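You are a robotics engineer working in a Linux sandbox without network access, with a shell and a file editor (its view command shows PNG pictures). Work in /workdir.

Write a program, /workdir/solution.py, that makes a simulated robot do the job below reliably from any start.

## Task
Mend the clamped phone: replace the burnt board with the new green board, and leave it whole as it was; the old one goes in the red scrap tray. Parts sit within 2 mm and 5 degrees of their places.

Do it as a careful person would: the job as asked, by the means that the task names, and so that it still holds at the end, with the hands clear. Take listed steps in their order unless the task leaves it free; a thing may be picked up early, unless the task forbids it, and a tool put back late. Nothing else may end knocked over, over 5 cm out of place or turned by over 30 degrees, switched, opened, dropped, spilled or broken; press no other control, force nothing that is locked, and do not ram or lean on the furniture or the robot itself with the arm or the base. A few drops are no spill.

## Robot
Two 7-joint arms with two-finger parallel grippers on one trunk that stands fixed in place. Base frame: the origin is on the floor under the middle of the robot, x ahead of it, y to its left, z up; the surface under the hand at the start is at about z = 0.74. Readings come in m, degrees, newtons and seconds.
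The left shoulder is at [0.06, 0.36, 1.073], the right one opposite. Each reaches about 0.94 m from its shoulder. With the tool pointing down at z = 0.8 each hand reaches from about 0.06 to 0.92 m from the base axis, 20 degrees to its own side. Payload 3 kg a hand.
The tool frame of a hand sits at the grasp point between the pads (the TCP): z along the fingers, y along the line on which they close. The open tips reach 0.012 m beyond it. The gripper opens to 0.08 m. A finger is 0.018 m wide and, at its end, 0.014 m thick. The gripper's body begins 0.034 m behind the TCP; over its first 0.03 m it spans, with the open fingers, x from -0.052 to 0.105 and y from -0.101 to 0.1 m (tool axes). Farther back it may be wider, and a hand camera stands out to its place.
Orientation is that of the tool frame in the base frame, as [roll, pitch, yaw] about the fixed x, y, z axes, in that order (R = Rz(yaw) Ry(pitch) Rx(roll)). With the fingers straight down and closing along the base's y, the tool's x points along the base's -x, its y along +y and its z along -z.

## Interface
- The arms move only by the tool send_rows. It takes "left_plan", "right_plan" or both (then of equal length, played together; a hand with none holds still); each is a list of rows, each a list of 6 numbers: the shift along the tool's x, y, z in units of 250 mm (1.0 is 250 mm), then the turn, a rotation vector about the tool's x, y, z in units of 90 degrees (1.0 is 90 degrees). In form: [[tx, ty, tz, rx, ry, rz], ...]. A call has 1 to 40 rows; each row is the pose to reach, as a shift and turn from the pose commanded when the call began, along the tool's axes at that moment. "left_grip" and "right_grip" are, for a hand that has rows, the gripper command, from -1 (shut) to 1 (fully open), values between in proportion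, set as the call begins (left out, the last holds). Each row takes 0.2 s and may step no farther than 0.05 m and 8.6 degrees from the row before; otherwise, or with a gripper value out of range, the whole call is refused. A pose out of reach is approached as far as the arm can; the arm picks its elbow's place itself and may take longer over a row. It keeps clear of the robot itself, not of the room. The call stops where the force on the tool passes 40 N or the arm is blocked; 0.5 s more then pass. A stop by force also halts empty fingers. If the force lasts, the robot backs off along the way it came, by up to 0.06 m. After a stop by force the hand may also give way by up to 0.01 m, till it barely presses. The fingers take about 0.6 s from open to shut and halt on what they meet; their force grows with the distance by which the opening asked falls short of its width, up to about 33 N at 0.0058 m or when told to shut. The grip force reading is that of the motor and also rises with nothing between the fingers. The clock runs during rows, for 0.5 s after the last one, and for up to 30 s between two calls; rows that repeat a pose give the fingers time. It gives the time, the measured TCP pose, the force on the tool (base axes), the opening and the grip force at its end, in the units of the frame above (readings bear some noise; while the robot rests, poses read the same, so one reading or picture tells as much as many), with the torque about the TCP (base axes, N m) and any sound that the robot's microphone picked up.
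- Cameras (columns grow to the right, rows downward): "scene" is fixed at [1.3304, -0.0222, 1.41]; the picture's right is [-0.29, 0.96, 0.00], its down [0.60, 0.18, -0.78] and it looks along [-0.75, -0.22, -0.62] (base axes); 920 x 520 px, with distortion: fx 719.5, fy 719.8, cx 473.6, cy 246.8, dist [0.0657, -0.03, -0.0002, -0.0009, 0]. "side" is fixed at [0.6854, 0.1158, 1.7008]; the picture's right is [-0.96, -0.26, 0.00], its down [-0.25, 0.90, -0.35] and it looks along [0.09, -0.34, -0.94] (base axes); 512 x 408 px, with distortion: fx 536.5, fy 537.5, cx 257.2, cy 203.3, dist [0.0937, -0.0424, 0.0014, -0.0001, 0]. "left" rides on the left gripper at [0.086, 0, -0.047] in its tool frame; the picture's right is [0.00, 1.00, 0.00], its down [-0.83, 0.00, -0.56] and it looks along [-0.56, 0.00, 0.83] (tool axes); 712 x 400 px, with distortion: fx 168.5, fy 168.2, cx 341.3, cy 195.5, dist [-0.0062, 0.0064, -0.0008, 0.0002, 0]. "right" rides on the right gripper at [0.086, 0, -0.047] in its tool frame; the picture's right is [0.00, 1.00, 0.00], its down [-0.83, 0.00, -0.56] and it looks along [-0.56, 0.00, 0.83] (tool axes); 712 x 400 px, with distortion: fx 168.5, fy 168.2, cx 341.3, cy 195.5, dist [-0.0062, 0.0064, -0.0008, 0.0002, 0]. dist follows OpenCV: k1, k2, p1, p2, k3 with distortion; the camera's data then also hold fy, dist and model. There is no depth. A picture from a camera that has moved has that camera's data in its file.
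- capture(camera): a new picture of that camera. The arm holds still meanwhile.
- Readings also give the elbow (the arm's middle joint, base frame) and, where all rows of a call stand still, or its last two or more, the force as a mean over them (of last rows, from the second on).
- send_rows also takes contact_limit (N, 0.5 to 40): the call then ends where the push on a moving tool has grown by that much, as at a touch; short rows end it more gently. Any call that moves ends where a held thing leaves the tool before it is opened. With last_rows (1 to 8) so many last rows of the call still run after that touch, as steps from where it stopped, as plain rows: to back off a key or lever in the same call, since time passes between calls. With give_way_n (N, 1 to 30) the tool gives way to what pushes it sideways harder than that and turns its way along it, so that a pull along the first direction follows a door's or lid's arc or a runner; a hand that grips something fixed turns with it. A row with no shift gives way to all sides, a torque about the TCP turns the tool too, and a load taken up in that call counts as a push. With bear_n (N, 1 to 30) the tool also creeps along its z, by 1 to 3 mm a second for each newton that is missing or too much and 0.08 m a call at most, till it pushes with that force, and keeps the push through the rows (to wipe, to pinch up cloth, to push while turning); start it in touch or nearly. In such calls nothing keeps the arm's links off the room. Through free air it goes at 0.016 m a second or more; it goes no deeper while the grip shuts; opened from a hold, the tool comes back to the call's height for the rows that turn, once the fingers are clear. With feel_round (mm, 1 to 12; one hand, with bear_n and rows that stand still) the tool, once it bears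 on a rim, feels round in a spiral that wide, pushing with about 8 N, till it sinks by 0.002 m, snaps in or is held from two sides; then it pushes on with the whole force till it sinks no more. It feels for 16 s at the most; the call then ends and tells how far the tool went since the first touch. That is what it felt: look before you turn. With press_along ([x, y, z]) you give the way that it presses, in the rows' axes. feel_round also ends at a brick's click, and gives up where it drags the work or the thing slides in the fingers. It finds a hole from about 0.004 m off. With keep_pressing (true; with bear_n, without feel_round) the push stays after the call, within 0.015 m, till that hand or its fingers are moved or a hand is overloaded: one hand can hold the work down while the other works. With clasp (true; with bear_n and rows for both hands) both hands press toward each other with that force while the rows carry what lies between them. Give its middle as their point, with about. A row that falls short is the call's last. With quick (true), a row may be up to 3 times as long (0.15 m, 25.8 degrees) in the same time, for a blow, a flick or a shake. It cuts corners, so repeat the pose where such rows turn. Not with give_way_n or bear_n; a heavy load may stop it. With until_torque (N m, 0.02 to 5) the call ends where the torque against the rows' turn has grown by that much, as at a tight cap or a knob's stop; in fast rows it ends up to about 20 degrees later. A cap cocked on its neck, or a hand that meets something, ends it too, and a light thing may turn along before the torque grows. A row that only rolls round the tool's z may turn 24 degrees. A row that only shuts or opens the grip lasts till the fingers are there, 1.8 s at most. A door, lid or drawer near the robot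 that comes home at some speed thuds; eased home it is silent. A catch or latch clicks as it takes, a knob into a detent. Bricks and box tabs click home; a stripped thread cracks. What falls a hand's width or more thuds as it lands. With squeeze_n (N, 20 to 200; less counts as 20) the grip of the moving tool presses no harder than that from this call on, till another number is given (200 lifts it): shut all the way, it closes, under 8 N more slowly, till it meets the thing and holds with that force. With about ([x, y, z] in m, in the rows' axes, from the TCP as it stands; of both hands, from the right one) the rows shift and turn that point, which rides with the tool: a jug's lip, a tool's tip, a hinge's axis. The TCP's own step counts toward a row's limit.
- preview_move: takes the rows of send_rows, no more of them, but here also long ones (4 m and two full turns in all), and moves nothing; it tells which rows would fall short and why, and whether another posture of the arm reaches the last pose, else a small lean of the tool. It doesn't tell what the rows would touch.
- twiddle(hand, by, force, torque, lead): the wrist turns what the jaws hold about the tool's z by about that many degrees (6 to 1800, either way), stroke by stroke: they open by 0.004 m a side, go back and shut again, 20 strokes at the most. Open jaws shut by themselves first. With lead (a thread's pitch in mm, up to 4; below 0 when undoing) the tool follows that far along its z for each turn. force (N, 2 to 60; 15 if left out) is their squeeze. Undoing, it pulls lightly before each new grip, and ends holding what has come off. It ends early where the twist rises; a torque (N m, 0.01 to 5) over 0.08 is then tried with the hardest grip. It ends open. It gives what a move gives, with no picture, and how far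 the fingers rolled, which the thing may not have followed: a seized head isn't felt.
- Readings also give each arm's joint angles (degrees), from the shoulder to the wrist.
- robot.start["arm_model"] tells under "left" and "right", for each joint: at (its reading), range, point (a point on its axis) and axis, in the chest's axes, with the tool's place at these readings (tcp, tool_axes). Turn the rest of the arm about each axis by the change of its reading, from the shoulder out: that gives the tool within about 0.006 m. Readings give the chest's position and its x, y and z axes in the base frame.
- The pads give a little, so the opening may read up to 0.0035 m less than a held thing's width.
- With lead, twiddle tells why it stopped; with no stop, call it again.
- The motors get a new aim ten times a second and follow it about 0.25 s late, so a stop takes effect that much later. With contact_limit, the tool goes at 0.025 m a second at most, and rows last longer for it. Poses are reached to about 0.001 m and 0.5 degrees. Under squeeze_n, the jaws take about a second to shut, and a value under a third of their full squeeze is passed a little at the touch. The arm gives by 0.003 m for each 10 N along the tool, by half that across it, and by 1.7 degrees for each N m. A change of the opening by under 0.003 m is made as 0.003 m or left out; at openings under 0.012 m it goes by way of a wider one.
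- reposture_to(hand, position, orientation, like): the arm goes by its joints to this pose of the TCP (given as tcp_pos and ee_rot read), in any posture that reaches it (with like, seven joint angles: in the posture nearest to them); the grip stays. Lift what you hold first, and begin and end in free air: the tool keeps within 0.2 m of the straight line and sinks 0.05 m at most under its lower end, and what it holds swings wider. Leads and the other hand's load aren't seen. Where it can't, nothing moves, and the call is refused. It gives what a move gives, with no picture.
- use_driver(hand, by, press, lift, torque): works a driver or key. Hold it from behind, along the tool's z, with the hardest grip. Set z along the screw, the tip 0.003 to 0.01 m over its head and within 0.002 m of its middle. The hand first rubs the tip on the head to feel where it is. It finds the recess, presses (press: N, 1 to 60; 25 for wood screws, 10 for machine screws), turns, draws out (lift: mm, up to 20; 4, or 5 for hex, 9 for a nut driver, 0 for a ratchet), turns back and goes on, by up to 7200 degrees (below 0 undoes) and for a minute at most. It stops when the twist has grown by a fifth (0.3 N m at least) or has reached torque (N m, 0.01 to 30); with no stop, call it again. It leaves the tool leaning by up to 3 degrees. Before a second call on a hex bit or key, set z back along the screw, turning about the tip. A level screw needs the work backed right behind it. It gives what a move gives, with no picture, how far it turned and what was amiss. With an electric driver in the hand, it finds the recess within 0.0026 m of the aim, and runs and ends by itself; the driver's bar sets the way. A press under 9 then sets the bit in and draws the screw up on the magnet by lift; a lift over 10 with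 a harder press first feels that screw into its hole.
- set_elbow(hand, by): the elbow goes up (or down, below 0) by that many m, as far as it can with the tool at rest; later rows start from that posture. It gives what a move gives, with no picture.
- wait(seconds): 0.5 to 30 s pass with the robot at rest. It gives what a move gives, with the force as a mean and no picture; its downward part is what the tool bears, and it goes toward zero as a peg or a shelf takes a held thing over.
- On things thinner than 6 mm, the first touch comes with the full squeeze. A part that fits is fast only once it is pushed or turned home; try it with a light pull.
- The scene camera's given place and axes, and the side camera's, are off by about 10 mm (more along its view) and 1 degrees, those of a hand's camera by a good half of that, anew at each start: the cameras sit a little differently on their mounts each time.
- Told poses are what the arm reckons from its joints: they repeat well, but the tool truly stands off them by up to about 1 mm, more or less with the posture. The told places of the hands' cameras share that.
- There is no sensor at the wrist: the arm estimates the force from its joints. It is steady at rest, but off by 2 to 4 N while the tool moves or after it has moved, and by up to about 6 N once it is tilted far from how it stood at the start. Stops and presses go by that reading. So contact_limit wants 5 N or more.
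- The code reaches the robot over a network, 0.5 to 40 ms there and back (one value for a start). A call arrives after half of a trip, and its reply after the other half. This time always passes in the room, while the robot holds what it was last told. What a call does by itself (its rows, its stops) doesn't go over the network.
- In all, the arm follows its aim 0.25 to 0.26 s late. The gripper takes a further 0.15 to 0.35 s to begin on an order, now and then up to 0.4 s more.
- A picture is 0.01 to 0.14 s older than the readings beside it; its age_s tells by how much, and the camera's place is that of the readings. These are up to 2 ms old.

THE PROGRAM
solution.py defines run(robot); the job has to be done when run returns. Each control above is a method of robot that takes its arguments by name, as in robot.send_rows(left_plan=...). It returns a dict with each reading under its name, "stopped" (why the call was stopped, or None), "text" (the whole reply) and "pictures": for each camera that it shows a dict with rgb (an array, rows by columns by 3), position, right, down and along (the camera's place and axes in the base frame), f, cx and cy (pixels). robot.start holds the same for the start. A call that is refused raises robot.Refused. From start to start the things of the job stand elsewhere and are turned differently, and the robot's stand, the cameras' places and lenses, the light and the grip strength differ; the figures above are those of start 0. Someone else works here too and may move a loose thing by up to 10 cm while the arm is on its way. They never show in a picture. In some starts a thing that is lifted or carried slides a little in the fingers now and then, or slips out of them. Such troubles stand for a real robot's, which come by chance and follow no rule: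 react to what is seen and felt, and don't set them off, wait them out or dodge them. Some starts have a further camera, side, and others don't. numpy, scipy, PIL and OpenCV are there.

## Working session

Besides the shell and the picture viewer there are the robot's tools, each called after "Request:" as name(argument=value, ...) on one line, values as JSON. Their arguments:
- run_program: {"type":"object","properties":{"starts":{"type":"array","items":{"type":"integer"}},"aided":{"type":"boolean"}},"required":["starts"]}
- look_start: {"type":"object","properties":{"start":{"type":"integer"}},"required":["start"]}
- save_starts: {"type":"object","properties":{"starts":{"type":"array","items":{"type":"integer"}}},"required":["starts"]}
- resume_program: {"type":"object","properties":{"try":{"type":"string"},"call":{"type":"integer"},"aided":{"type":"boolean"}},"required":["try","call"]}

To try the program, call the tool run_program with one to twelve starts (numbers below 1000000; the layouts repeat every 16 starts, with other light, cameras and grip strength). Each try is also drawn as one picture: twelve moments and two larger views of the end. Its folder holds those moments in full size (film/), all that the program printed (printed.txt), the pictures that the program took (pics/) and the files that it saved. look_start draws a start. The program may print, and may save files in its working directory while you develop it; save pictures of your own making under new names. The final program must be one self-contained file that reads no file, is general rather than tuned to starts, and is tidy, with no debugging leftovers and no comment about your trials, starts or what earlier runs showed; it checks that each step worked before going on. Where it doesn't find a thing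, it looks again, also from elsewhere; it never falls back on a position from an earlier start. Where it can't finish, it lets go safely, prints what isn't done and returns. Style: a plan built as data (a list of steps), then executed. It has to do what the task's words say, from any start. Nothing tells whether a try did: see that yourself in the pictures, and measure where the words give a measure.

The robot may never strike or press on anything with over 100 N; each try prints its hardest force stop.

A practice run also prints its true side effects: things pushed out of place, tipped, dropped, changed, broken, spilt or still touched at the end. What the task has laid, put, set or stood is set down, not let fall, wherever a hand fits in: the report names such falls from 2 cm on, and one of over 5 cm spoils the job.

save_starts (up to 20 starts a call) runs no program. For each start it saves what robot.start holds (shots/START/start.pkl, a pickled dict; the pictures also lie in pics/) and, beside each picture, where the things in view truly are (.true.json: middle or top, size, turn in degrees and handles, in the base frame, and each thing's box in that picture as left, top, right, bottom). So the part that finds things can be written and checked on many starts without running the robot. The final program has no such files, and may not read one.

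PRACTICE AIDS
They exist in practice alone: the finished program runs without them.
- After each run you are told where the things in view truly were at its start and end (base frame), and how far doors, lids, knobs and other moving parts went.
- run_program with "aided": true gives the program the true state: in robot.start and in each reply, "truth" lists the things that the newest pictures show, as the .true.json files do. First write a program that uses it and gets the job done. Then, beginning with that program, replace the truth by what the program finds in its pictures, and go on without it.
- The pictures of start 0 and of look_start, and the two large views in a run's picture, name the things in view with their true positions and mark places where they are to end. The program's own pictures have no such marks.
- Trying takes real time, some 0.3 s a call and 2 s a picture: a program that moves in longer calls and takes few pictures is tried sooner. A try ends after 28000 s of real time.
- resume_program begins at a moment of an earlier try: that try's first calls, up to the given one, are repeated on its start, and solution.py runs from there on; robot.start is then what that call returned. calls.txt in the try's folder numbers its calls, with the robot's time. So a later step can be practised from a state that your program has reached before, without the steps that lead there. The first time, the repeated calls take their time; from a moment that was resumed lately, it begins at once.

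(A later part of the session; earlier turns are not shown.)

Request:
run_program(starts=[54,55,56,57,52,53,58,59,33,35], aided=true)

```text
start 54: the program ran to its end; ended at 1623 s after 486 calls; force stops 0; side effects: kp new is still touched; picture: runs/036_start54/film.png
truly, at the start (base frame, m): new green board middle [0.714, -0.203, 0.758], turned -180.0 degrees; small screen middle [0.836, -0.231, 0.787], turned -180.0 degrees; keypad middle [0.836, -0.175, 0.789], turned -180.0 degrees; rear shell middle [0.836, -0.203, 0.781], turned -180.0 degrees; front cover middle [0.836, -0.203, 0.785], turned -180.0 degrees; scrap top [0.631, -0.203, 0.752], turned -180.0 degrees; red scrap tray middle [0.631, -0.203, 0.757], turned -180.0 degrees; repair leaflet middle [0.855, -0.479, 0.873], turned -179.0 degrees
truly, at the end (base frame, m): new green board middle [0.579, -0.354, 1.002], turned -90.0 degrees; small screen middle [0.715, -0.103, 0.75], turned -180.0 degrees; keypad middle [0.674, -0.022, 0.743], turned -180.0 degrees; rear shell middle [0.835, -0.203, 0.781], turned -180.0 degrees; front cover middle [0.615, 0.078, 0.747], turned 180.0 degrees; burnt board middle [0.631, -0.201, 0.754], turned -180.0 degrees; scrap top [0.631, -0.203, 0.752], turned -180.0 degrees; red scrap tray middle [0.631, -0.203, 0.757], turned -180.0 degrees; repair leaflet middle [0.855, -0.479, 0.873], turned -179.0 degrees; phone vice middle [0.835, -0.203, 0.762], turned -180.0 degrees; repair job board middle [0.836, -0.213, 0.748], turned -180.0 degrees
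(take the cover off): dropped front cover
(take the cover off): dropped front cover
(fit the new board): dropped new board
(fit the new board): the new board is not to be seen
(fit the new board): the new board is not to be seen
(fit the new board): the new board is not to be seen
(fit the new board): the new board is not to be seen
(fit the new board): the new board is not to be seen
Not done: fit the new board; fit the screen; fit the keypad; put the cover on; press the c

start 55: the program ran to its end; ended at 188 s after 78 calls; force stops 0; side effects: none; picture: runs/036_start55/film.png
truly, at the start (base frame, m): new green board middle [0.714, -0.203, 0.758], turned -180.0 degrees; small screen middle [0.836, -0.231, 0.787], turned -180.0 degrees; keypad middle [0.836, -0.175, 0.789], turned -180.0 degrees; rear shell middle [0.836, -0.203, 0.781], turned -180.0 degrees; front cover middle [0.836, -0.203, 0.785], turned -180.0 degrees; scrap top [0.631, -0.203, 0.752], turned -180.0 degrees; red scrap tray middle [0.631, -0.203, 0.757], turned -180.0 degrees
truly, at the end (base frame, m): new green board middle [0.714, -0.203, 0.758], turned -180.0 degrees; small screen middle [0.836, -0.231, 0.787], turned 180.0 degrees; keypad middle [0.836, -0.175, 0.789], turned -180.0 degrees; rear shell middle [0.836, -0.203, 0.781], turned -180.0 degrees; front cover middle [0.81, -0.186, 0.78], turned 162.0 degrees; burnt board middle [0.836, -0.203, 0.784], turned -180.0 degrees; scrap top [0.631, -0.203, 0.752], turned -180.0 degrees; red scrap tray middle [0.631, -0.203, 0.757], turned -180.0 degrees; repair leaflet middle [0.837, -0.477, 0.873], turned -179.0 degrees; phone vice middle [0.836, -0.203, 0.762], turned -180.0 degrees; repair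 job board middle [0.836, -0.213, 0.748], turned -180.0 degrees
(take the cover off): dropped front cover
(take the cover off): the fingers can't get at the front cover
(take the cover off): the fingers can't get at the front cover
(take the cover off): the fingers can't get at the front cover
(take the cover off): the fingers can't get at the front cover
(take the cover off): the fingers can't get at the front cover
Not done: take the cover off; take the keypad out; take the screen out; put the burnt boar

start 56: the program ran to its end; ended at 510 s after 221 calls; force stops 0; side effects: none; picture: runs/036_start56/film.png
truly, at the start (base frame, m): new green board middle [0.714, -0.203, 0.758], turned -180.0 degrees; small screen middle [0.836, -0.231, 0.787], turned -180.0 degrees; keypad middle [0.836, -0.175, 0.789], turned -180.0 degrees; rear shell middle [0.836, -0.203, 0.781], turned -180.0 degrees; front cover middle [0.836, -0.203, 0.785], turned -180.0 degrees; scrap top [0.631, -0.203, 0.752], turned -180.0 degrees; repair leaflet middle [0.785, -0.473, 0.873], turned 180.0 degrees; red scrap tray middle [0.631, -0.203, 0.757], turned -180.0 degrees; phone vice middle [0.836, -0.203, 0.762], turned -180.0 degrees; repair job board middle [0.836, -0.213, 0.748], turned -180.0 degrees
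truly, at the end (base frame, m): new green board middle [0.726, -0.198, 0.758], turned -175.0 degrees; small screen middle [0.681, -0.102, 0.75], turned -145.0 degrees; keypad middle [0.668, -0.009, 0.743], turned 180.0 degrees; rear shell middle [0.836, -0.203, 0.781], turned 180.0 degrees; front cover middle [0.617, 0.077, 0.747], turned -180.0 degrees; burnt board middle [0.759, -0.15, 0.752], turned 180.0 degrees; scrap top [0.631, -0.203, 0.752], turned -180.0 degrees; red scrap tray middle [0.631, -0.203, 0.757], turned -180.0 degrees; repair leaflet middle [0.785, -0.473, 0.873], turned 180.0 degrees; phone vice middle [0.836, -0.203, 0.762], turned 180.0 degrees; repair job board middle [0.836, -0.213, 0.748], turned -180.0 degrees
(take the cover off): dropped front cover
(take the cover off): the arm stopped: stopped in row 5 (right hand): the held thing left 
(put the burnt board in the scrap tray): dropped burnt board
(put the burnt board in the scrap tray): the fingers can't get at the burnt board
(put the burnt board in the scrap tray): the fingers can't get at the burnt board
(put the burnt board in the scrap tray): the fingers can't get at the burnt board
(put the burnt board in the scrap tray): the fingers can't get at the burnt board
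(put the burnt board in the scrap tray): the fingers can't get at the burnt board
Not done: put the burnt board in the scrap tray; fit the new board; fit the screen; fit th

start 57: the program ran to its end; ended at 1415 s after 410 calls; force stops 0; side effects: none; picture: runs/036_start57/film.png
truly, at the start (base frame, m): new green board middle [0.714, -0.203, 0.758], turned -180.0 degrees; small screen middle [0.836, -0.231, 0.787], turned -180.0 degrees; keypad middle [0.836, -0.175, 0.789], turned -180.0 degrees; rear shell middle [0.836, -0.203, 0.781], turned -180.0 degrees; front cover middle [0.836, -0.203, 0.785], turned -180.0 degrees; scrap top [0.631, -0.203, 0.752], turned -180.0 degrees; red scrap tray middle [0.631, -0.203, 0.757], turned -180.0 degrees
truly, at the end (base frame, m): new green board middle [0.685, -0.221, 0.762], turned -180.0 degrees; small screen middle [0.717, -0.102, 0.75], turned 180.0 degrees; keypad middle [0.676, -0.023, 0.743], turned -179.0 degrees; rear shell middle [0.836, -0.203, 0.781], turned 180.0 degrees; front cover middle [0.617, 0.078, 0.747], turned 180.0 degrees; burnt board middle [0.639, -0.201, 0.754], turned -179.0 degrees; scrap top [0.631, -0.203, 0.752], turned -180.0 degrees; red scrap tray middle [0.631, -0.203, 0.757], turned -180.0 degrees; repair leaflet middle [0.834, -0.484, 0.873], turned 179.0 degrees; phone vice middle [0.836, -0.203, 0.762], turned 180.0 degrees; repair job board middle [0.836, -0.213, 0.748], turned -180.0 degrees
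(take the screen out): dropped screen
(put the burnt board in the scrap tray): the arm stopped: stopped in row 14 (right hand): 
(put the burnt board in the scrap tray): dropped burnt board
(put the burnt board in the scrap tray): the burnt board is not to be seen
(put the burnt board in the scrap tray): the burnt board is not to be seen
(put the burnt board in the scrap tray): the burnt board is not to be seen
(put the burnt board in the scrap tray): the burnt board is not to be seen
Not done: put the burnt board in the scrap tray; fit the new board; fit the screen; fit th

start 52: the program ran to its end; ended at 489 s after 306 calls; force stops 0; side effects: none; picture: runs/036_start52/film.png
truly, at the start (base frame, m): new green board middle [0.714, -0.203, 0.758], turned -180.0 degrees; small screen middle [0.836, -0.231, 0.787], turned -180.0 degrees; keypad middle [0.836, -0.175, 0.789], turned -180.0 degrees; rear shell middle [0.836, -0.203, 0.781], turned -180.0 degrees; front cover middle [0.836, -0.203, 0.785], turned -180.0 degrees; scrap top [0.618, -0.197, 0.752], turned -170.0 degrees; red scrap tray middle [0.618, -0.197, 0.757], turned -170.0 degrees; phone vice middle [0.836, -0.203, 0.762], turned -180.0 degrees
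truly, at the end (base frame, m): new green board middle [0.837, -0.203, 0.784], turned 180.0 degrees; small screen middle [0.837, -0.23, 0.787], turned -180.0 degrees; keypad middle [0.837, -0.175, 0.789], turned -180.0 degrees; rear shell middle [0.837, -0.203, 0.781], turned -180.0 degrees; front cover middle [0.837, -0.203, 0.785], turned -180.0 degrees; burnt board middle [0.618, -0.196, 0.754], turned -170.0 degrees; scrap top [0.618, -0.197, 0.752], turned -170.0 degrees; red scrap tray middle [0.618, -0.197, 0.757], turned -170.0 degrees; repair leaflet middle [0.83, -0.476, 0.873], turned 178.0 degrees; phone vice middle [0.837, -0.203, 0.762], turned -180.0 degrees; repair job board middle [0.836, -0.213, 0.748], turned -180.0 degrees
(take the cover off): dropped front cover
(take the screen out): dropped screen
(put the cover on): dropped front cover

start 53: the program ran to its end; ended at 407 s after 195 calls; force stops 0; side effects: none; picture: runs/036_start53/film.png
truly, at the start (base frame, m): new green board middle [0.714, -0.203, 0.758], turned -180.0 degrees; small screen middle [0.836, -0.231, 0.787], turned -180.0 degrees; keypad middle [0.836, -0.175, 0.789], turned -180.0 degrees; rear shell middle [0.836, -0.203, 0.781], turned -180.0 degrees; front cover middle [0.836, -0.203, 0.785], turned -180.0 degrees; scrap top [0.631, -0.203, 0.752], turned -180.0 degrees; red scrap tray middle [0.631, -0.203, 0.757], turned -180.0 degrees; repair leaflet middle [0.861, -0.479, 0.873], turned -178.0 degrees
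truly, at the end (base frame, m): new green board middle [0.714, -0.203, 0.758], turned -180.0 degrees; small screen middle [0.717, -0.102, 0.75], turned -180.0 degrees; keypad middle [0.676, -0.023, 0.743], turned -180.0 degrees; rear shell middle [0.836, -0.203, 0.781], turned -180.0 degrees; front cover middle [0.617, 0.079, 0.747], turned 180.0 degrees; burnt board middle [0.779, -0.124, 0.758], turned -175.0 degrees; scrap top [0.631, -0.203, 0.752], turned -180.0 degrees; red scrap tray middle [0.631, -0.203, 0.757], turned -180.0 degrees; repair leaflet middle [0.861, -0.479, 0.873], turned -178.0 degrees; phone vice middle [0.836, -0.203, 0.762], turned -180.0 degrees; repair job board middle [0.836, -0.213, 0.748], turned -180.0 degrees
(take the keypad out): dropped keypad
(put the burnt board in the scrap tray): dropped burnt board
(put the burnt board in the scrap tray): the fingers can't get at the burnt board
(put the burnt board in the scrap tray): the fingers can't get at the burnt board
(put the burnt board in the scrap tray): the fingers can't get at the burnt board
(put the burnt board in the scrap tray): the fingers can't get at the burnt board
(put the burnt board in the scrap tray): the fingers can't get at the burnt board
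Not done: put the burnt board in the scrap tray; fit the new board; fit the screen; fit th

start 58: the program ran to its end; ended at 800 s after 420 calls; force stops 0; side effects: none; picture: runs/036_start58/film.png
truly, at the start (base frame, m): new green board middle [0.714, -0.203, 0.758], turned -180.0 degrees; small screen middle [0.836, -0.231, 0.787], turned -180.0 degrees; keypad middle [0.836, -0.175, 0.789], turned -180.0 degrees; rear shell middle [0.836, -0.203, 0.781], turned -180.0 degrees; front cover middle [0.836, -0.203, 0.785], turned -180.0 degrees; scrap top [0.631, -0.203, 0.752], turned -180.0 degrees; red scrap tray middle [0.631, -0.203, 0.757], turned -180.0 degrees
truly, at the end (base frame, m): new green board middle [0.836, -0.203, 0.784], turned -180.0 degrees; small screen middle [0.836, -0.231, 0.787], turned -180.0 degrees; keypad middle [0.836, -0.175, 0.789], turned -179.0 degrees; rear shell middle [0.836, -0.203, 0.781], turned -180.0 degrees; front cover middle [0.789, -0.157, 0.769], turned 177.0 degrees; burnt board middle [0.631, -0.201, 0.754], turned 180.0 degrees; scrap top [0.631, -0.203, 0.752], turned -180.0 degrees; red scrap tray middle [0.631, -0.203, 0.757], turned -180.0 degrees; repair leaflet middle [0.87, -0.483, 0.873], turned 180.0 degrees; phone vice middle [0.836, -0.203, 0.762], turned -180.0 degrees; repair job board middle [0.836, -0.213, 0.748], turned -180.0 degrees
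(take the screen out): dropped screen
(fit the new board): dropped new board
(fit the keypad): the arm stopped: stopped in row 7 (right hand): the held thing left the 
(put the cover on): dropped front cover
(put the cover on): the fingers missed the front cover
(put the cover on): the fingers missed the front cover
(put the cover on): the fingers missed the front cover
(put the cover on): the fingers missed the front cover
(put the cover on): the fingers missed the front cover
Not done: put the cover on; press the cover home; take the hand away

start 59: the program ran to its end; ended at 1532 s after 458 calls; force stops 0; side effects: none; picture: runs/036_start59/film.png
truly, at the start (base frame, m): new green board middle [0.714, -0.203, 0.758], turned -180.0 degrees; small screen middle [0.836, -0.231, 0.787], turned -180.0 degrees; keypad middle [0.836, -0.175, 0.789], turned -180.0 degrees; rear shell middle [0.836, -0.203, 0.781], turned -180.0 degrees; front cover middle [0.836, -0.203, 0.785], turned -180.0 degrees; scrap top [0.631, -0.203, 0.752], turned -180.0 degrees; red scrap tray middle [0.631, -0.203, 0.757], turned -180.0 degrees
truly, at the end (base frame, m): new green board middle [0.714, -0.203, 0.758], turned -180.0 degrees; small screen middle [0.716, -0.102, 0.75], turned -180.0 degrees; keypad middle [0.676, -0.022, 0.743], turned -180.0 degrees; rear shell middle [0.836, -0.203, 0.781], turned -180.0 degrees; front cover middle [0.617, 0.077, 0.747], turned 180.0 degrees; burnt board middle [0.515, -0.218, 0.746], turned -152.0 degrees; scrap top [0.511, -0.232, 0.744], turned -152.0 degrees; red scrap tray middle [0.511, -0.232, 0.749], turned -152.0 degrees; repair leaflet middle [0.859, -0.474, 0.873], turned -179.0 degrees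; phone vice middle [0.836, -0.203, 0.762], turned -180.0 degrees; repair job board middle [0.836, -0.213, 0.748], turned -180.0 degrees
(take the cover off): dropped front cover
(take the cover off): dropped front cover
(take the keypad out): dropped keypad
(put the burnt board in the scrap tray): dropped burnt board
(put the burnt board in the scrap tray): the burnt board is not to be seen
(put the burnt board in the scrap tray): the burnt board is not to be seen
(put the burnt board in the scrap tray): the burnt board is not to be seen
(put the burnt board in the scrap tray): the burnt board is not to be seen
(put the burnt board in the scrap tray): the burnt board is not to be seen
Not done: put the burnt board in the scrap tray; fit the new board; fit the screen; fit th

start 33: the program ran to its end; ended at 734 s after 417 calls; force stops 0; side effects: none; picture: runs/036_start33/film.png
truly, at the start (base frame, m): new green board middle [0.714, -0.203, 0.758], turned -180.0 degrees; small screen middle [0.836, -0.231, 0.787], turned -180.0 degrees; keypad middle [0.836, -0.175, 0.789], turned -180.0 degrees; rear shell middle [0.836, -0.203, 0.781], turned -180.0 degrees; front cover middle [0.836, -0.203, 0.785], turned -180.0 degrees; scrap top [0.631, -0.203, 0.752], turned -180.0 degrees; red scrap tray middle [0.631, -0.203, 0.757], turned -180.0 degrees; phone vice middle [0.836, -0.203, 0.762], turned -180.0 degrees
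truly, at the end (base frame, m): new green board middle [0.836, -0.202, 0.784], turned -180.0 degrees; small screen middle [0.836, -0.23, 0.787], turned -180.0 degrees; keypad middle [0.836, -0.175, 0.789], turned -180.0 degrees; rear shell middle [0.836, -0.203, 0.781], turned -180.0 degrees; front cover middle [0.836, -0.203, 0.785], turned -180.0 degrees; burnt board middle [0.631, -0.201, 0.754], turned 180.0 degrees; scrap top [0.631, -0.203, 0.752], turned -180.0 degrees; red scrap tray middle [0.631, -0.203, 0.757], turned -180.0 degrees; repair leaflet middle [0.865, -0.482, 0.873], turned 180.0 degrees; phone vice middle [0.836, -0.203, 0.762], turned -180.0 degrees; repair job board middle [0.836, -0.213, 0.748], turned -180.0 degrees
(take the cover off): dropped front cover
(take the cover off): dropped front cover
(fit the new board): dropped new board
(fit the new board): dropped new board
(fit the keypad): dropped keypad

start 35: the program ran to its end; ended at 643 s after 350 calls; force stops 0; side effects: none; picture: runs/036_start35/film.png
truly, at the start (base frame, m): new green board middle [0.714, -0.203, 0.758], turned -180.0 degrees; small screen middle [0.836, -0.231, 0.787], turned -180.0 degrees; keypad middle [0.836, -0.175, 0.789], turned -180.0 degrees; rear shell middle [0.836, -0.203, 0.781], turned -180.0 degrees; front cover middle [0.836, -0.203, 0.785], turned -180.0 degrees; scrap top [0.631, -0.203, 0.752], turned -180.0 degrees; red scrap tray middle [0.631, -0.203, 0.757], turned -180.0 degrees
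truly, at the end (base frame, m): new green board middle [0.836, -0.203, 0.784], turned -180.0 degrees; small screen middle [0.836, -0.23, 0.787], turned -180.0 degrees; keypad middle [0.836, -0.175, 0.789], turned -180.0 degrees; rear shell middle [0.836, -0.203, 0.781], turned -180.0 degrees; front cover middle [0.836, -0.203, 0.785], turned -179.0 degrees; burnt board middle [0.631, -0.2, 0.754], turned 180.0 degrees; scrap top [0.631, -0.203, 0.752], turned -180.0 degrees; red scrap tray middle [0.631, -0.203, 0.757], turned -180.0 degrees; repair leaflet middle [0.828, -0.484, 0.873], turned -180.0 degrees; phone vice middle [0.836, -0.203, 0.762], turned -180.0 degrees; repair job board middle [0.836, -0.213, 0.748], turned -180.0 degrees
(fit the new board): dropped new board
(fit the new board): dropped new board
```

```bash
cd /workdir && cat > lg.sh <<'E'
#!/bin/bash
# lg.sh run pattern after [nth]
grep -v -E "play|preview|  look|  vice" runs/$1/log.txt | awk -v p="$2" -v n=${3:-20} -v k=${4:-1} '$0~p{c++} c>=k&&m<n{print;m++}' | sed -E 's/ foot \[[^]]*\]//; s/Grasp\(way=/(/; s/, (x|higher|pitch|room|bar)=/ /g' | cut -c1-190
E
chmod +x lg.sh; echo == 54; ./lg.sh 036_start54 "DROP new" 12; echo == 55; ./lg.sh 036_start55 DROP 22; echo == 56;  ./lg.sh 036_start56 "DROP burnt" 42
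```

```text
== 54
DROP new board [740.9 -203.6 781.5 h90.1 t0.4]
Setback (fit the new board): dropped new board
 REGROUP
 SEEK
  hunt new board [740.9 -203.8 750.2 h89.8 t12.7] 0.79 [741.1 -153.8 750.3 h-90.3 t12.4] 0.35 [741.0 -204.5 746.3 h89.5 t0.0] 0.30 TRUE [0.742, -0.204, 0.753] h90 t12
   measure new board 2 [741.0 -204.0 750.2 h89.7 t11.6] 0.91 m 0.73  TRUE [0.742, -0.204, 0.753] h90 t12
  hunt new board [741.0 -204.0 750.2 h89.7 t11.6] 0.73 [706.1 -204.7 752.3 h89.8 t159.2] 0.08 [714.4 -199.7 756.3 h91.3 t172.9] 0.05 TRUE [0.742, -0.204, 0.753] h90 t12
   measure new board 1 [741.0 -203.8 750.5 h89.8 t12.6] 0.95 m 0.84  TRUE [0.742, -0.204, 0.753] h90 t12
   measure new board 2 [740.9 -203.9 750.1 h89.7 t11.3] 0.91 m 0.72  TRUE [0.742, -0.204, 0.753] h90 t12
 GRASP new board None
 DRAG new board
  way [(1, -2), (1, -5), (1, -8), (1, -10)] [741.2 -203.9 768.6 h90.2 t180.0]
== 55
DROP front cover [823.7 -188.8 806.1 h89.8 t0.0]
Setback (take the cover off): dropped front cover
 REGROUP
 SEEK
  hunt front cover [813.8 -188.0 775.3 h72.0 t41.2] 0.44 [798.2 -183.1 793.8 h72.0 t138.7] 0.32 [807.1 -185.7 790.9 h71.7 t165.6] 0.10 TRUE [0.81, -0.186, 0.78] h72 t42
   measure front cover 2 [814.1 -188.1 775.2 h72.0 t41.1] 0.89 m 0.46  TRUE [0.81, -0.186, 0.78] h72 t42
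  hunt front cover [814.1 -188.1 775.2 h72.0 t41.1] 0.46 [798.6 -183.3 793.7 h72.0 t138.8] 0.29 [773.9 -202.3 773.3 h165.1 t133.2] 0.04 TRUE [0.81, -0.186, 0.78] h72 t42
 GRASP front cover None
 DRAG front cover
Setback (take the cover off): the fingers can't get at the front cover
 REGROUP
   measure front cover 1 [814.3 -188.0 774.9 h72.2 t41.2] 0.93 m 0.47  TRUE [0.81, -0.186, 0.78] h72 t42
   measure front cover 2 [814.1 -188.2 775.4 h71.9 t41.1] 0.83 m 0.39  TRUE [0.81, -0.186, 0.78] h72 t42
 GRASP front cover None
 DRAG front cover
Setback (take the cover off): the fingers can't get at the front cover
 REGROUP
   measure front cover 1 [814.0 -188.2 775.1 h72.2 t41.1] 0.93 m 0.47  TRUE [0.81, -0.186, 0.78] h72 t42
   measure front cover 2 [813.7 -188.4 775.5 h72.0 t41.2] 0.86 m 0.42  TRUE [0.81, -0.186, 0.78] h72 t42
 GRASP front cover None
 DRAG front cover
Setback (take the cover off): the fingers can't get at the front cover
== 56
DROP burnt board [743.3 -203.1 781.3 h90.0 t0.1]
Setback (put the burnt board in the scrap tray): dropped burnt board
 REGROUP
 SEEK
  hunt burnt board [748.5 -202.7 754.2 h90.0 t21.5] 0.51 [730.0 -170.4 757.5 h0.3 t171.8] 0.09 [713.3 -190.1 767.3 h-91.4 t170.3] 0.06 TRUE [0.749, -0.203, 0.756] h90 t21
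   measure burnt board 2 [748.6 -202.7 753.8 h90.0 t21.1] 0.82 m 0.38  TRUE [0.749, -0.203, 0.756] h90 t21
  hunt burnt board [748.6 -202.7 753.8 h90.0 t21.1] 0.38 [727.3 -202.9 762.5 h90.3 t23.9] 0.06 [722.6 -190.0 768.5 h-89.6 t159.2] 0.03 TRUE [0.749, -0.203, 0.756] h90 t21
 GRASP burnt board None
 DRAG burnt board
  way [(0, 2), (0, 5), (0, 8), (-1, 11), (-3, 12), (-6, 14), (-9, 14), (-12, 14), (-15, 14), (-18, 15), (-19, 16)] [749.2 -202.7 775.0 h90.0 t180.0]
 SEEK
  hunt burnt board [677.5 -172.4 787.5 h48.5 t143.5] 0.06 [720.3 -152.2 777.3 h-135.3 t18.6] 0.05 [700.3 -147.3 765.1 h-75.5 t9.0] 0.03 TRUE [0.759, -0.15, 0.752] h90 t8
  hunt burnt board [759.9 -150.0 750.6 h90.0 t7.4] 0.39 [760.0 -147.6 748.4 h89.9 t6.5] 0.12 [759.8 -149.8 754.7 h89.9 t20.1] 0.11 TRUE [0.759, -0.15, 0.752] h90 t8
   measure burnt board 2 [759.2 -149.5 749.7 h89.7 t9.2] 0.79 m 0.43  TRUE [0.759, -0.15, 0.752] h90 t8
  hunt burnt board [759.2 -149.5 749.7 h89.7 t9.2] 0.43 [760.3 -137.5 757.0 h-89.6 t171.3] 0.07 [723.1 -185.3 760.7 h-85.4 t163.1] 0.05 TRUE [0.759, -0.15, 0.752] h90 t8
 GRASP burnt board None
 DRAG burnt board
Setback (put the burnt board in the scrap tray): the fingers can't get at the burnt board
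 REGROUP
   measure burnt board 1 [759.3 -149.9 749.5 h89.7 t8.6] 0.79 m 0.43  TRUE [0.759, -0.15, 0.752] h90 t8
   measure burnt board 2 [759.2 -149.8 749.9 h89.7 t8.3] 0.65 m 0.25  TRUE [0.759, -0.15, 0.752] h90 t8
 GRASP burnt board None
 DRAG burnt board
Setback (put the burnt board in the scrap tray): the fingers can't get at the burnt board
 REGROUP
   measure burnt board 1 [759.1 -149.9 749.5 h89.7 t8.8] 0.78 m 0.43  TRUE [0.759, -0.15, 0.752] h90 t8
   measure burnt board 2 [758.9 -149.8 749.9 h89.7 t7.7] 0.63 m 0.24  TRUE [0.759, -0.15, 0.752] h90 t8
 GRASP burnt board None
 DRAG burnt board
Setback (put the burnt board in the scrap tray): the fingers can't get at the burnt board
 REGROUP
   measure burnt board 1 [759.0 -149.9 749.6 h89.8 t8.6] 0.78 m 0.42  TRUE [0.759, -0.15, 0.752] h90 t8
   measure burnt board 2 [759.2 -149.8 750.0 h89.9 t10.0] 0.68 m 0.32  TRUE [0.759, -0.15, 0.752] h90 t8
 GRASP burnt board None
 DRAG burnt board
Setback (put the burnt board in the scrap tray): the fingers can't get at the burnt board
 REGROUP
   measure burnt board 1 [759.1 -149.7 749.5 h89.7 t8.6] 0.78 m 0.42  TRUE [0.759, -0.15, 0.752] h90 t8
   measure burnt board 2 [759.0 -149.7 749.7 h89.7 t7.7] 0.68 m 0.27  TRUE [0.759, -0.15, 0.752] h90 t8
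 GRASP burnt board None
 DRAG burnt board
Setback (put the burnt board in the scrap tray): the fingers can't get at the burnt board
```

```bash
cd /workdir && echo == 54; sed -n '/DROP new/,$p' runs/036_start54/log.txt | sed -n '/DRAG/,$p' | head -14 | sed -E 's/ j \[.*el \[[^]]*\]//' | cut -c1-200; echo == 57; ./lg.sh 036_start57 "Setback.*row 14" 40 | grep -v measure; echo == 53; ./lg.sh 036_start53 "DROP burnt" 24 | grep -v measure; echo == 58;  ./lg.sh 036_start58 "DROP front" 14 | grep -v measure; echo == 59;  ./lg.sh 036_start59 "DROP burnt" 16 | grep -v measure
```

```text
== 54
 DRAG new board
  way [(1, -2), (1, -5), (1, -8), (1, -10)] [741.2 -203.9 768.6 h90.2 t180.0]
    play r 49 to [741.2 -203.9 790.0 h90.2 t180.0] e -0.1 -0.0 -0.5 -0.0 0.1 0.0 F [ 1.6 -0.3  0.9] w 0.0  
    play r 14 to [741.2 -203.9 752.6 h90.2 t180.0] e -0.5 -0.0 -16.6 -0.0 0.1 0.0 F [ 0.  -0.9  3.1] w 0.0 stopped in row 10 (right hand): the force on the tool changed by as much as was asked; the co
    play r 22 to [753.2 -318.8 769.2 h90.2 t180.0] e 2.3 0.6 9.2 -0.0 0.3 0.0 F [0.9 4.7 6.9] w 0.0  
    play r 5 to [753.8 -316.5 780.0 h90.2 t179.7] e -1.9 -0.4 3.0 0.0 -0.2 -0.1 F [ 0.  -0.9  0.2] w 0.0  
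 SEEK
    play r 3 to [753.4 -318.4 790.0 h90.3 t179.9] e 0.4 0.3 0.6 -0.0 0.0 0.1 F [-0.3 -1.3  1.5] w 0.0  
    play r 8 to [751.3 -303.8 867.7 h90.2 t180.0] e -0.2 -0.5 -0.1 -0.2 -0.1 0.0 F [ 1.1 -0.2  1.2] w 0.0799  
  look v050 call 207 t 373.3 [750.8 -304.0 867.8 h90.2 t179.8]
    play r 19 to [751.3 -303.8 867.7 h-179.8 t180.0] e 0.2 0.3 -0.2 0.2 -0.2 0.1 F [-0.4 -1.2  1. ] w 0.0799  
  look v051 call 209 t 377.6 [751.1 -303.5 867.9 h-179.9 t179.7]
  hunt new board [744.1 -226.4 750.1 h85.9 t11.6] 0.78 [748.0 -226.9 750.9 h85.2 t34.6] 0.13 [744.1 -226.0 759.2 h87.4 t9.1] 0.12 TRUE [0.745, -0.226, 0.752] foot [0.747, 0.758] h86 t11
    play r 18 to [744.2 -246.4 820.1 h90.2 t180.0] e 0.0 0.1 0.3 0.1 -0.2 -0.2 F [-0.6 -1.3  0. ] w 0.0799  
== 57
 REGROUP
 SEEK
  hunt burnt board [714.5 -189.5 760.0 h-89.0 t177.0] 0.09 [716.1 -189.6 758.9 h94.2 t174.1] 0.08 [712.7 -189.7 762.7 h87.6 t177.0] 0.07 TRUE [0.639, -0.201, 0.754] h91 t0
  hunt burnt board [714.1 -189.4 760.9 h-90.1 t180.0] 0.08 [741.8 -179.9 755.8 h179.7 t0.0] 0.03 [717.6 -170.4 755.4 h66.1 t129.3] 0.01 TRUE [0.639, -0.201, 0.754] h91 t0
  hunt burnt board [714.5 -151.5 755.9 h-90.1 t0.0] 0.22 [714.7 -189.1 762.9 h-89.7 t172.6] 0.06 [714.7 -189.2 762.8 h90.4 t172.6] 0.05 
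  hunt burnt board [714.1 -151.4 756.2 h-90.1 t0.0] 0.21 [715.1 -189.1 758.1 h90.4 t177.2] 0.06 [741.9 -179.3 756.1 h-179.8 t2.8] 0.04 TRUE [0.639, -0.201, 0.754] h91 t0
 GRASP burnt board (180 0 0 0 4 ())
  in_hand burnt board 0.1 0.2 0.1 0.2 -0.4 -0.3 0.72 [714.3 -151.9 782.5 h-90.3 t0.5] TRUE [0.639, -0.201, 0.754] h91 t0
DROP burnt board [684.2 -169.9 782.2 h-90.0 t0.0]
Setback (put the burnt board in the scrap tray): dropped burnt board
 REGROUP
 SEEK
  hunt burnt board [707.2 -219.5 756.2 h92.1 t5.7] 0.06 [692.9 -170.8 756.0 h-90.0 t17.5] 0.05 [883.3 -138.9 797.7 h173.0 t163.0] 0.05 TRUE [0.639, -0.201, 0.754] h91 t0
  hunt burnt board [685.2 -219.9 760.6 h89.9 t14.6] 0.34 [959.3 -273.0 749.4 h90.0 t7.8] 0.10 [683.1 -220.8 759.7 h96.7 t0.0] 0.09 
  hunt burnt board [705.1 -220.3 754.5 h90.7 t15.0] 0.06 [682.7 -207.9 768.3 h-88.9 t176.9] 0.03 [684.5 -253.4 759.8 h90.2 t15.3] 0.03 TRUE [0.639, -0.201, 0.754] h91 t0
  hunt burnt board [935.2 -249.1 756.7 h8.3 t13.5] 0.08 [958.7 -270.6 752.1 h87.7 t7.3] 0.08 [961.9 -272.6 749.1 h93.9 t7.7] 0.07 TRUE [0.639, -0.201, 0.754] h91 t0
  hunt burnt board [893.8 -142.8 796.6 h-5.9 t160.7] 0.05 [895.5 -143.0 795.6 h174.0 t160.8] 0.04 [701.9 -220.1 763.8 h90.4 t43.4] 0.03 TRUE [0.639, -0.201, 0.754] h91 t0
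  hunt burnt board [684.1 -217.9 759.9 h90.9 t23.3] 0.09 [689.9 -199.9 772.1 h89.6 t12.1] 0.09 [741.5 -107.6 752.7 h-179.7 t7.9] 0.04 TRUE [0.639, -0.201, 0.754] h91 t0
  hunt burnt board [706.5 -223.0 756.0 h91.2 t6.0] 0.03 [710.1 -210.7 773.0 h84.9 t150.0] 0.02 [713.2 -210.7 772.1 h84.1 t138.3] 0.02 TRUE [0.639, -0.201, 0.754] h91 t0
  hunt burnt board [957.0 -261.7 756.9 h89.5 t175.6] 0.05 [792.0 -256.2 770.8 h90.9 t69.5] 0.03 [950.8 -250.1 761.0 h55.3 t155.6] 0.02 
  hunt burnt board [686.5 -219.9 766.4 h90.7 t7.7] 0.10 [702.0 -219.1 758.6 h96.9 t4.1] 0.05 [694.1 -296.8 761.4 h-114.7 t44.6] 0.03 TRUE [0.639, -0.201, 0.754] h91 t0
  hunt burnt board [694.8 -221.2 766.5 h86.8 t14.4] 0.03 [701.8 -208.6 766.4 h88.9 t168.2] 0.02 [664.9 -203.0 756.3 h22.2 t42.1] 0.01 TRUE [0.639, -0.201, 0.754] h91 t0
  hunt burnt board [679.1 -53.7 742.1 h90.6 t0.0] 0.04 [722.7 -112.8 764.8 h28.6 t138.4] 0.03 [690.7 -149.5 786.8 h95.0 t172.6] 0.02 TRUE [0.639, -0.201, 0.754] h91 t0
  hunt burnt board [960.9 -273.3 748.1 h90.5 t7.3] 0.09 [957.9 -261.4 755.6 h-91.7 t173.8] 0.05 [958.6 -249.4 754.7 h111.5 t154.4] 0.03 
  hunt burnt board [958.9 -270.4 751.8 h88.3 t7.1] 0.08 [935.6 -249.2 756.0 h9.4 t13.5] 0.07 [962.3 -272.3 748.7 h94.6 t7.8] 0.06 TRUE [0.639, -0.201, 0.754] h91 t0
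Setback (put the burnt board in the scrap tray): the burnt board is not to be seen
 REGROUP
 SEEK
  hunt burnt board [707.1 -219.2 756.6 h91.9 t5.5] 0.07 [883.7 -139.5 797.5 h172.9 t163.0] 0.05 [890.6 -140.6 794.1 h173.0 t162.3] 0.03 TRUE [0.639, -0.201, 0.754] h91 t0
  hunt burnt board [685.5 -219.7 760.6 h89.8 t14.5] 0.35 [959.8 -272.7 749.3 h90.2 t7.8] 0.10 [956.5 -231.9 757.5 h-87.4 t174.3] 0.05 
  hunt burnt board [686.9 -220.8 763.8 h90.3 t60.8] 0.05 [705.1 -220.2 754.2 h90.9 t16.6] 0.05 [684.5 -207.4 768.4 h-88.8 t166.8] 0.02 TRUE [0.639, -0.201, 0.754] h91 t0
== 53
DROP burnt board [797.1 -202.2 802.0 h90.0 t0.0]
Setback (put the burnt board in the scrap tray): dropped burnt board
 REGROUP
 SEEK
  hunt burnt board [788.6 -204.3 757.5 h90.0 t0.0] 0.51 [714.5 -152.5 755.7 h-90.1 t0.0] 0.25 [790.0 -204.3 756.3 h90.5 t52.2] 0.10 TRUE [0.788, -0.204, 0.76] h90 t0
  hunt burnt board [788.5 -204.5 757.7 h89.9 t0.0] 0.40 [758.3 -235.9 760.2 h-179.9 t174.8] 0.03 [785.2 -192.3 762.6 h-87.8 t168.4] 0.02 TRUE [0.788, -0.204, 0.76] h90 t0
 GRASP burnt board None
 DRAG burnt board
Setback (put the burnt board in the scrap tray): the fingers can't get at the burnt board
 REGROUP
 GRASP burnt board None
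 DRAG burnt board
Setback (put the burnt board in the scrap tray): the fingers can't get at the burnt board
 REGROUP
 GRASP burnt board None
 DRAG burnt board
  way [(-1, 1), (-1, 4), (-1, 7), (-1, 10), (-4, 12), (-7, 12), (-10, 14), (-13, 14), (-16, 14), (-19, 14), (-22, 15), (-23, 16)] [788.4 -204.4 772.7 h89.9 t180.0]
 SEEK
  hunt burnt board [713.6 -201.9 755.5 h88.9 t0.0] 0.30 [700.4 -177.4 772.6 h-99.8 t172.3] 0.05 [682.4 -158.9 787.9 h43.7 t137.7] 0.05 TRUE [0.779, -0.124, 0.758] h95 t24
  hunt burnt board [739.4 -181.1 755.4 h179.5 t2.8] 0.06 [739.4 -174.1 755.4 h179.6 t0.0] 0.02 [717.4 -188.9 757.5 h-94.5 t169.5] 0.02 TRUE [0.779, -0.124, 0.758] h95 t24
== 58
DROP front cover [798.3 -156.5 807.6 h90.5 t0.1]
Setback (put the cover on): dropped front cover
 REGROUP
 SEEK
  hunt front cover [793.8 -158.8 764.9 h85.3 t38.4] 0.60 [778.5 -157.7 784.2 h85.3 t141.3] 0.22 [785.2 -158.5 782.5 h85.0 t160.8] 0.15 TRUE [0.789, -0.158, 0.77] h85 t39
  hunt front cover [793.8 -158.6 765.4 h85.5 t39.0] 0.61 [778.2 -157.6 784.5 h85.5 t140.7] 0.20 [757.6 -179.6 766.2 h176.8 t135.7] 0.03 TRUE [0.789, -0.158, 0.77] h85 t39
 GRASP front cover (90 0 1 -30 7 (36, 9.7))
Setback (put the cover on): the fingers missed the front cover
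 REGROUP
 GRASP front cover (90 0 1 -30 7 (36, 9.7))
Setback (put the cover on): the fingers missed the front cover
== 59
DROP burnt board [668.6 -202.7 782.2 h89.8 t0.1]
Setback (put the burnt board in the scrap tray): dropped burnt board
 REGROUP
 SEEK
  hunt burnt board [679.2 -204.9 757.3 h89.8 t38.5] 0.13 [706.8 -195.1 772.2 h90.2 t173.3] 0.06 [732.4 -154.3 755.9 h-92.1 t114.5] 0.05 TRUE [0.682, -0.204, 0.76] h90 t33
  hunt burnt board [680.9 -204.4 758.3 h89.7 t32.1] 0.21 [688.1 -204.3 753.6 h89.7 t33.3] 0.04 [706.9 -229.8 740.6 h-9.4 t138.8] 0.00 TRUE [0.682, -0.204, 0.76] h90 t33
 GRASP burnt board None
 DRAG burnt board
  way [(-2, 0), (-5, 2), (-8, 2), (-11, 2), (-14, 2), (-15, 2)] [681.8 -204.4 782.9 h90.0 t180.0]
 SEEK
  hunt burnt board [519.3 -181.4 750.1 h118.4 t21.6] 0.28 [681.8 -174.9 764.8 h-5.3 t7.8] 0.05 [694.8 -181.4 752.6 h-3.8 t3.8] 0.04 TRUE [0.519, -0.182, 0.752] h119 t21
  hunt burnt board [519.4 -181.4 750.0 h118.6 t23.2] 0.29 [523.4 -177.2 743.5 h116.6 t46.2] 0.06 [554.0 -187.4 744.7 h-109.2 t96.8] 0.01 TRUE [0.519, -0.182, 0.752] h119 t21
 GRASP burnt board None
 DRAG burnt board
```

```bash
cd /workdir && f(){ sed -E 's/ j \[.*el \[[^]]*\]//' | cut -c1-180; }; echo == 58;  sed -n '/DROP front/,$p' runs/036_start58/log.txt | sed -n '/GRASP/,$p' | head -10 | f; echo == 54; ./lg.sh 036_start54 "DRAG new" 40 2 | grep -v measure | head -16; echo == 59;  ./lg.sh 036_start59 "DRAG burnt" 14 2 | grep -v measure; echo == 53; ./lg.sh 036_start53 "DRAG burnt" 30 3 | grep -v measure | tail -12
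```

```text
== 58
 GRASP front cover Grasp(way=90, x=0, higher=1, pitch=-30, room=7, bar=(36, 9.7))
    play r 18 to [785.5 -158.3 802.0 h175.4 t171.0] e -0.5 -0.2 0.1 0.1 0.0 -0.0 F [-0.2 -0.2 -0.5] w 0.024  
  look v094 call 365 t 718.0 [786.0 -158.5 801.9 h175.4 t171.0]
    play r 3 to [785.6 -158.3 791.4 h175.3 t171.2] e -0.8 0.6 -3.2 0.0 -0.4 0.0 F [-0.9 -0.3  5.5] w 0.0242  
    play r 4 to [786.8 -158.3 783.5 h175.3 t171.2] e -0.9 1.1 -11.4 -0.1 -0.3 0.2 F [0.  1.9 2.8] w 0.024 stopped in row 3 (right hand): the force on the tool changed by as much as
    play r 7 to [783.6 -157.3 809.7 h175.1 t170.9] e 0.6 -0.3 0.8 0.3 0.3 0.0 F [ 0.7  0.7 -0.2] w 0.024  
Setback (put the cover on): the fingers missed the front cover
 REGROUP
    play r 4 to [783.6 -157.3 809.7 h175.1 t170.9] e 0.6 -0.3 0.9 0.3 0.3 0.0 F [ 0.7  0.7 -0.2] w 0.024  
    play l 4 to [579.8 331.0 1010.4 h180.0 t180.0] e 0.0 -0.0 -0.2 0.0 0.0 0.0 F [-0.1 -1.   0.5] w 0.08  
== 54
 DRAG new board
  way [(0, -2), (0, -5), (0, -8), (0, -8)] [744.4 -226.4 768.3 h90.2 t180.0]
 SEEK
  hunt new board [714.5 -200.5 751.9 h89.8 t166.0] 0.09 [711.9 -200.3 760.3 h90.1 t161.4] 0.07 [711.8 -200.7 751.1 h90.1 t163.1] 0.07 TRUE [0.743, -0.33, 0.861] h-180 t1
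  hunt new board [711.4 -200.5 752.5 h-89.7 t168.8] 0.04 [719.2 -199.3 765.9 h105.0 t148.2] 0.02 [712.0 -204.4 750.5 h-95.5 t172.9] 0.02 TRUE [0.697, -0.178, 0.815] h0 t0
  hunt new board [866.8 -227.5 800.3 h-176.9 t146.4] 0.04 [786.8 -158.8 768.8 h90.2 t120.0] 0.03 [975.4 -231.8 767.9 h-176.5 t3.9] 0.03 TRUE [0.829, -0.228, 0.861] h-180 t0
  hunt new board [964.2 -133.2 747.8 h-88.6 t4.2] 0.13 [718.9 -195.3 773.3 h90.1 t117.3] 0.10 [704.9 -262.1 771.6 h-155.4 t50.2] 0.05 TRUE [0.713, -0.207, 0.861] h-180 t0
  hunt new board [962.6 -133.3 747.9 h-91.2 t4.9] 0.12 [961.6 -183.2 748.7 h89.2 t4.9] 0.12 [975.0 -157.3 752.4 h177.1 t6.4] 0.10 TRUE [0.821, -0.196, 0.811] h-180 t0
  hunt new board [721.2 -199.0 768.8 h-89.8 t108.2] 0.07 [721.2 -199.1 768.8 h90.2 t108.2] 0.07 [721.2 -205.8 768.4 h90.3 t108.3] 0.07 TRUE [0.696, -0.214, 0.836] h90 t0
  hunt new board [755.8 -114.0 767.5 h-85.0 t105.1] 0.05 [738.2 -108.5 756.5 h-179.4 t9.3] 0.03 [835.4 -79.9 752.2 h-1.9 t174.0] 0.03 TRUE [0.773, -0.076, 0.861] h-180 t0
  hunt new board [711.5 -200.7 753.1 h90.5 t168.0] 0.08 [769.1 -352.4 781.7 h-86.3 t105.1] 0.06 [760.1 -348.0 783.0 h-89.5 t174.5] 0.04 TRUE [0.784, -0.327, 0.861] h-180 t0
  hunt new board [713.7 -204.6 751.8 h87.5 t167.0] 0.03 [684.0 -208.8 758.4 h-89.7 t0.0] 0.02 [741.7 -205.8 760.2 h-88.7 t8.7] 0.02 TRUE [0.689, -0.22, 0.816] h90 t0
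  hunt new board [716.3 -205.6 751.8 h-87.0 t173.3] 0.07 [686.3 -180.1 788.0 h-131.0 t144.3] 0.03 [739.0 -263.7 782.5 h119.3 t129.0] 0.03 TRUE [0.583, -0.227, 0.861] h-180 t0
  hunt new board [697.0 -151.5 783.3 h-49.6 t131.8] 0.10 [490.4 -71.3 748.3 h-90.4 t161.7] 0.03 [658.0 -28.9 783.1 h0.4 t173.0] 0.03 TRUE [0.612, -0.027, 0.861] h-180 t0
  hunt new board [711.6 -206.2 752.2 h-90.1 t166.5] 0.08 [712.4 -164.8 758.6 h-99.3 t54.8] 0.02 [689.2 -127.8 800.8 h0.9 t111.1] 0.01 TRUE [0.675, -0.171, 0.846] h90 t0
  hunt new board [989.7 -244.8 760.4 h-175.4 t14.9] 0.04 [791.8 -159.3 764.2 h90.1 t146.6] 0.04 [796.9 -169.5 777.8 h-90.0 t148.8] 0.03 TRUE [0.831, -0.241, 0.86] h-180 t0
== 59
 DRAG burnt board
  way [(0, -2), (0, -3)] [518.8 -181.7 772.8 h90.0 t180.0]
 SEEK
  hunt burnt board [674.8 -179.5 765.3 h1.5 t5.2] 0.04 [723.1 -184.3 753.4 h-50.9 t148.9] 0.03 [686.3 -168.1 775.4 h-91.7 t176.3] 0.03 TRUE [0.515, -0.218, 0.746] h118 t0
  hunt burnt board [723.2 -188.0 773.6 h90.3 t173.9] 0.04 [958.9 -250.5 754.6 h109.6 t156.3] 0.04 [960.8 -144.9 753.0 h78.0 t165.7] 0.03 
  hunt burnt board [891.9 -144.1 799.7 h-4.9 t157.8] 0.05 [894.8 -144.5 797.8 h175.2 t158.0] 0.05 [713.5 -190.4 765.4 h87.9 t168.7] 0.04 
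  hunt burnt board [714.8 -183.0 764.5 h89.5 t171.5] 0.05 [714.8 -188.2 763.4 h90.4 t173.9] 0.04 [717.5 -167.9 768.5 h85.9 t158.6] 0.04 
  hunt burnt board [714.6 -166.0 755.9 h89.6 t172.9] 0.09 [784.8 -221.6 849.3 h26.9 t51.1] 0.02 [717.4 -177.4 746.9 h90.0 t180.0] 0.02 
  hunt burnt board [715.1 -188.8 757.8 h-90.8 t176.7] 0.02 [715.1 -188.8 757.8 h89.2 t176.8] 0.02 [716.1 -154.8 749.0 h-92.2 t7.7] 0.01 
  hunt burnt board [705.9 -190.6 765.1 h-98.0 t165.5] 0.06 [721.8 -179.0 754.2 h-69.4 t140.8] 0.03 [685.9 -179.9 759.6 h-2.9 t9.5] 0.02 TRUE [0.515, -0.218, 0.746] h118 t0
  hunt burnt board [711.5 -151.6 756.9 h-88.4 t2.7] 0.14 [713.1 -154.8 754.7 h-90.0 t0.0] 0.09 [716.3 -179.2 757.1 h-67.5 t155.2] 0.04 TRUE [0.515, -0.218, 0.746] h118 t0
  hunt burnt board [713.6 -183.1 763.1 h-89.4 t174.8] 0.04 [712.8 -153.1 759.0 h-88.5 t3.9] 0.01 [724.5 -176.4 766.0 h-137.6 t168.3] 0.00 
== 53
 REGROUP
 GRASP burnt board None
 DRAG burnt board
Setback (put the burnt board in the scrap tray): the fingers can't get at the burnt board
 REGROUP
 GRASP burnt board None
 DRAG burnt board
Setback (put the burnt board in the scrap tray): the fingers can't get at the burnt board
 REGROUP
Done: let go and take the hand away
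Not done: put the burnt board in the scrap tray; fit the new board; fit the screen; fit the keypad; put the cover on; press the cover home; take the hand away
elbow -0.359 real 509 cpu 110
```

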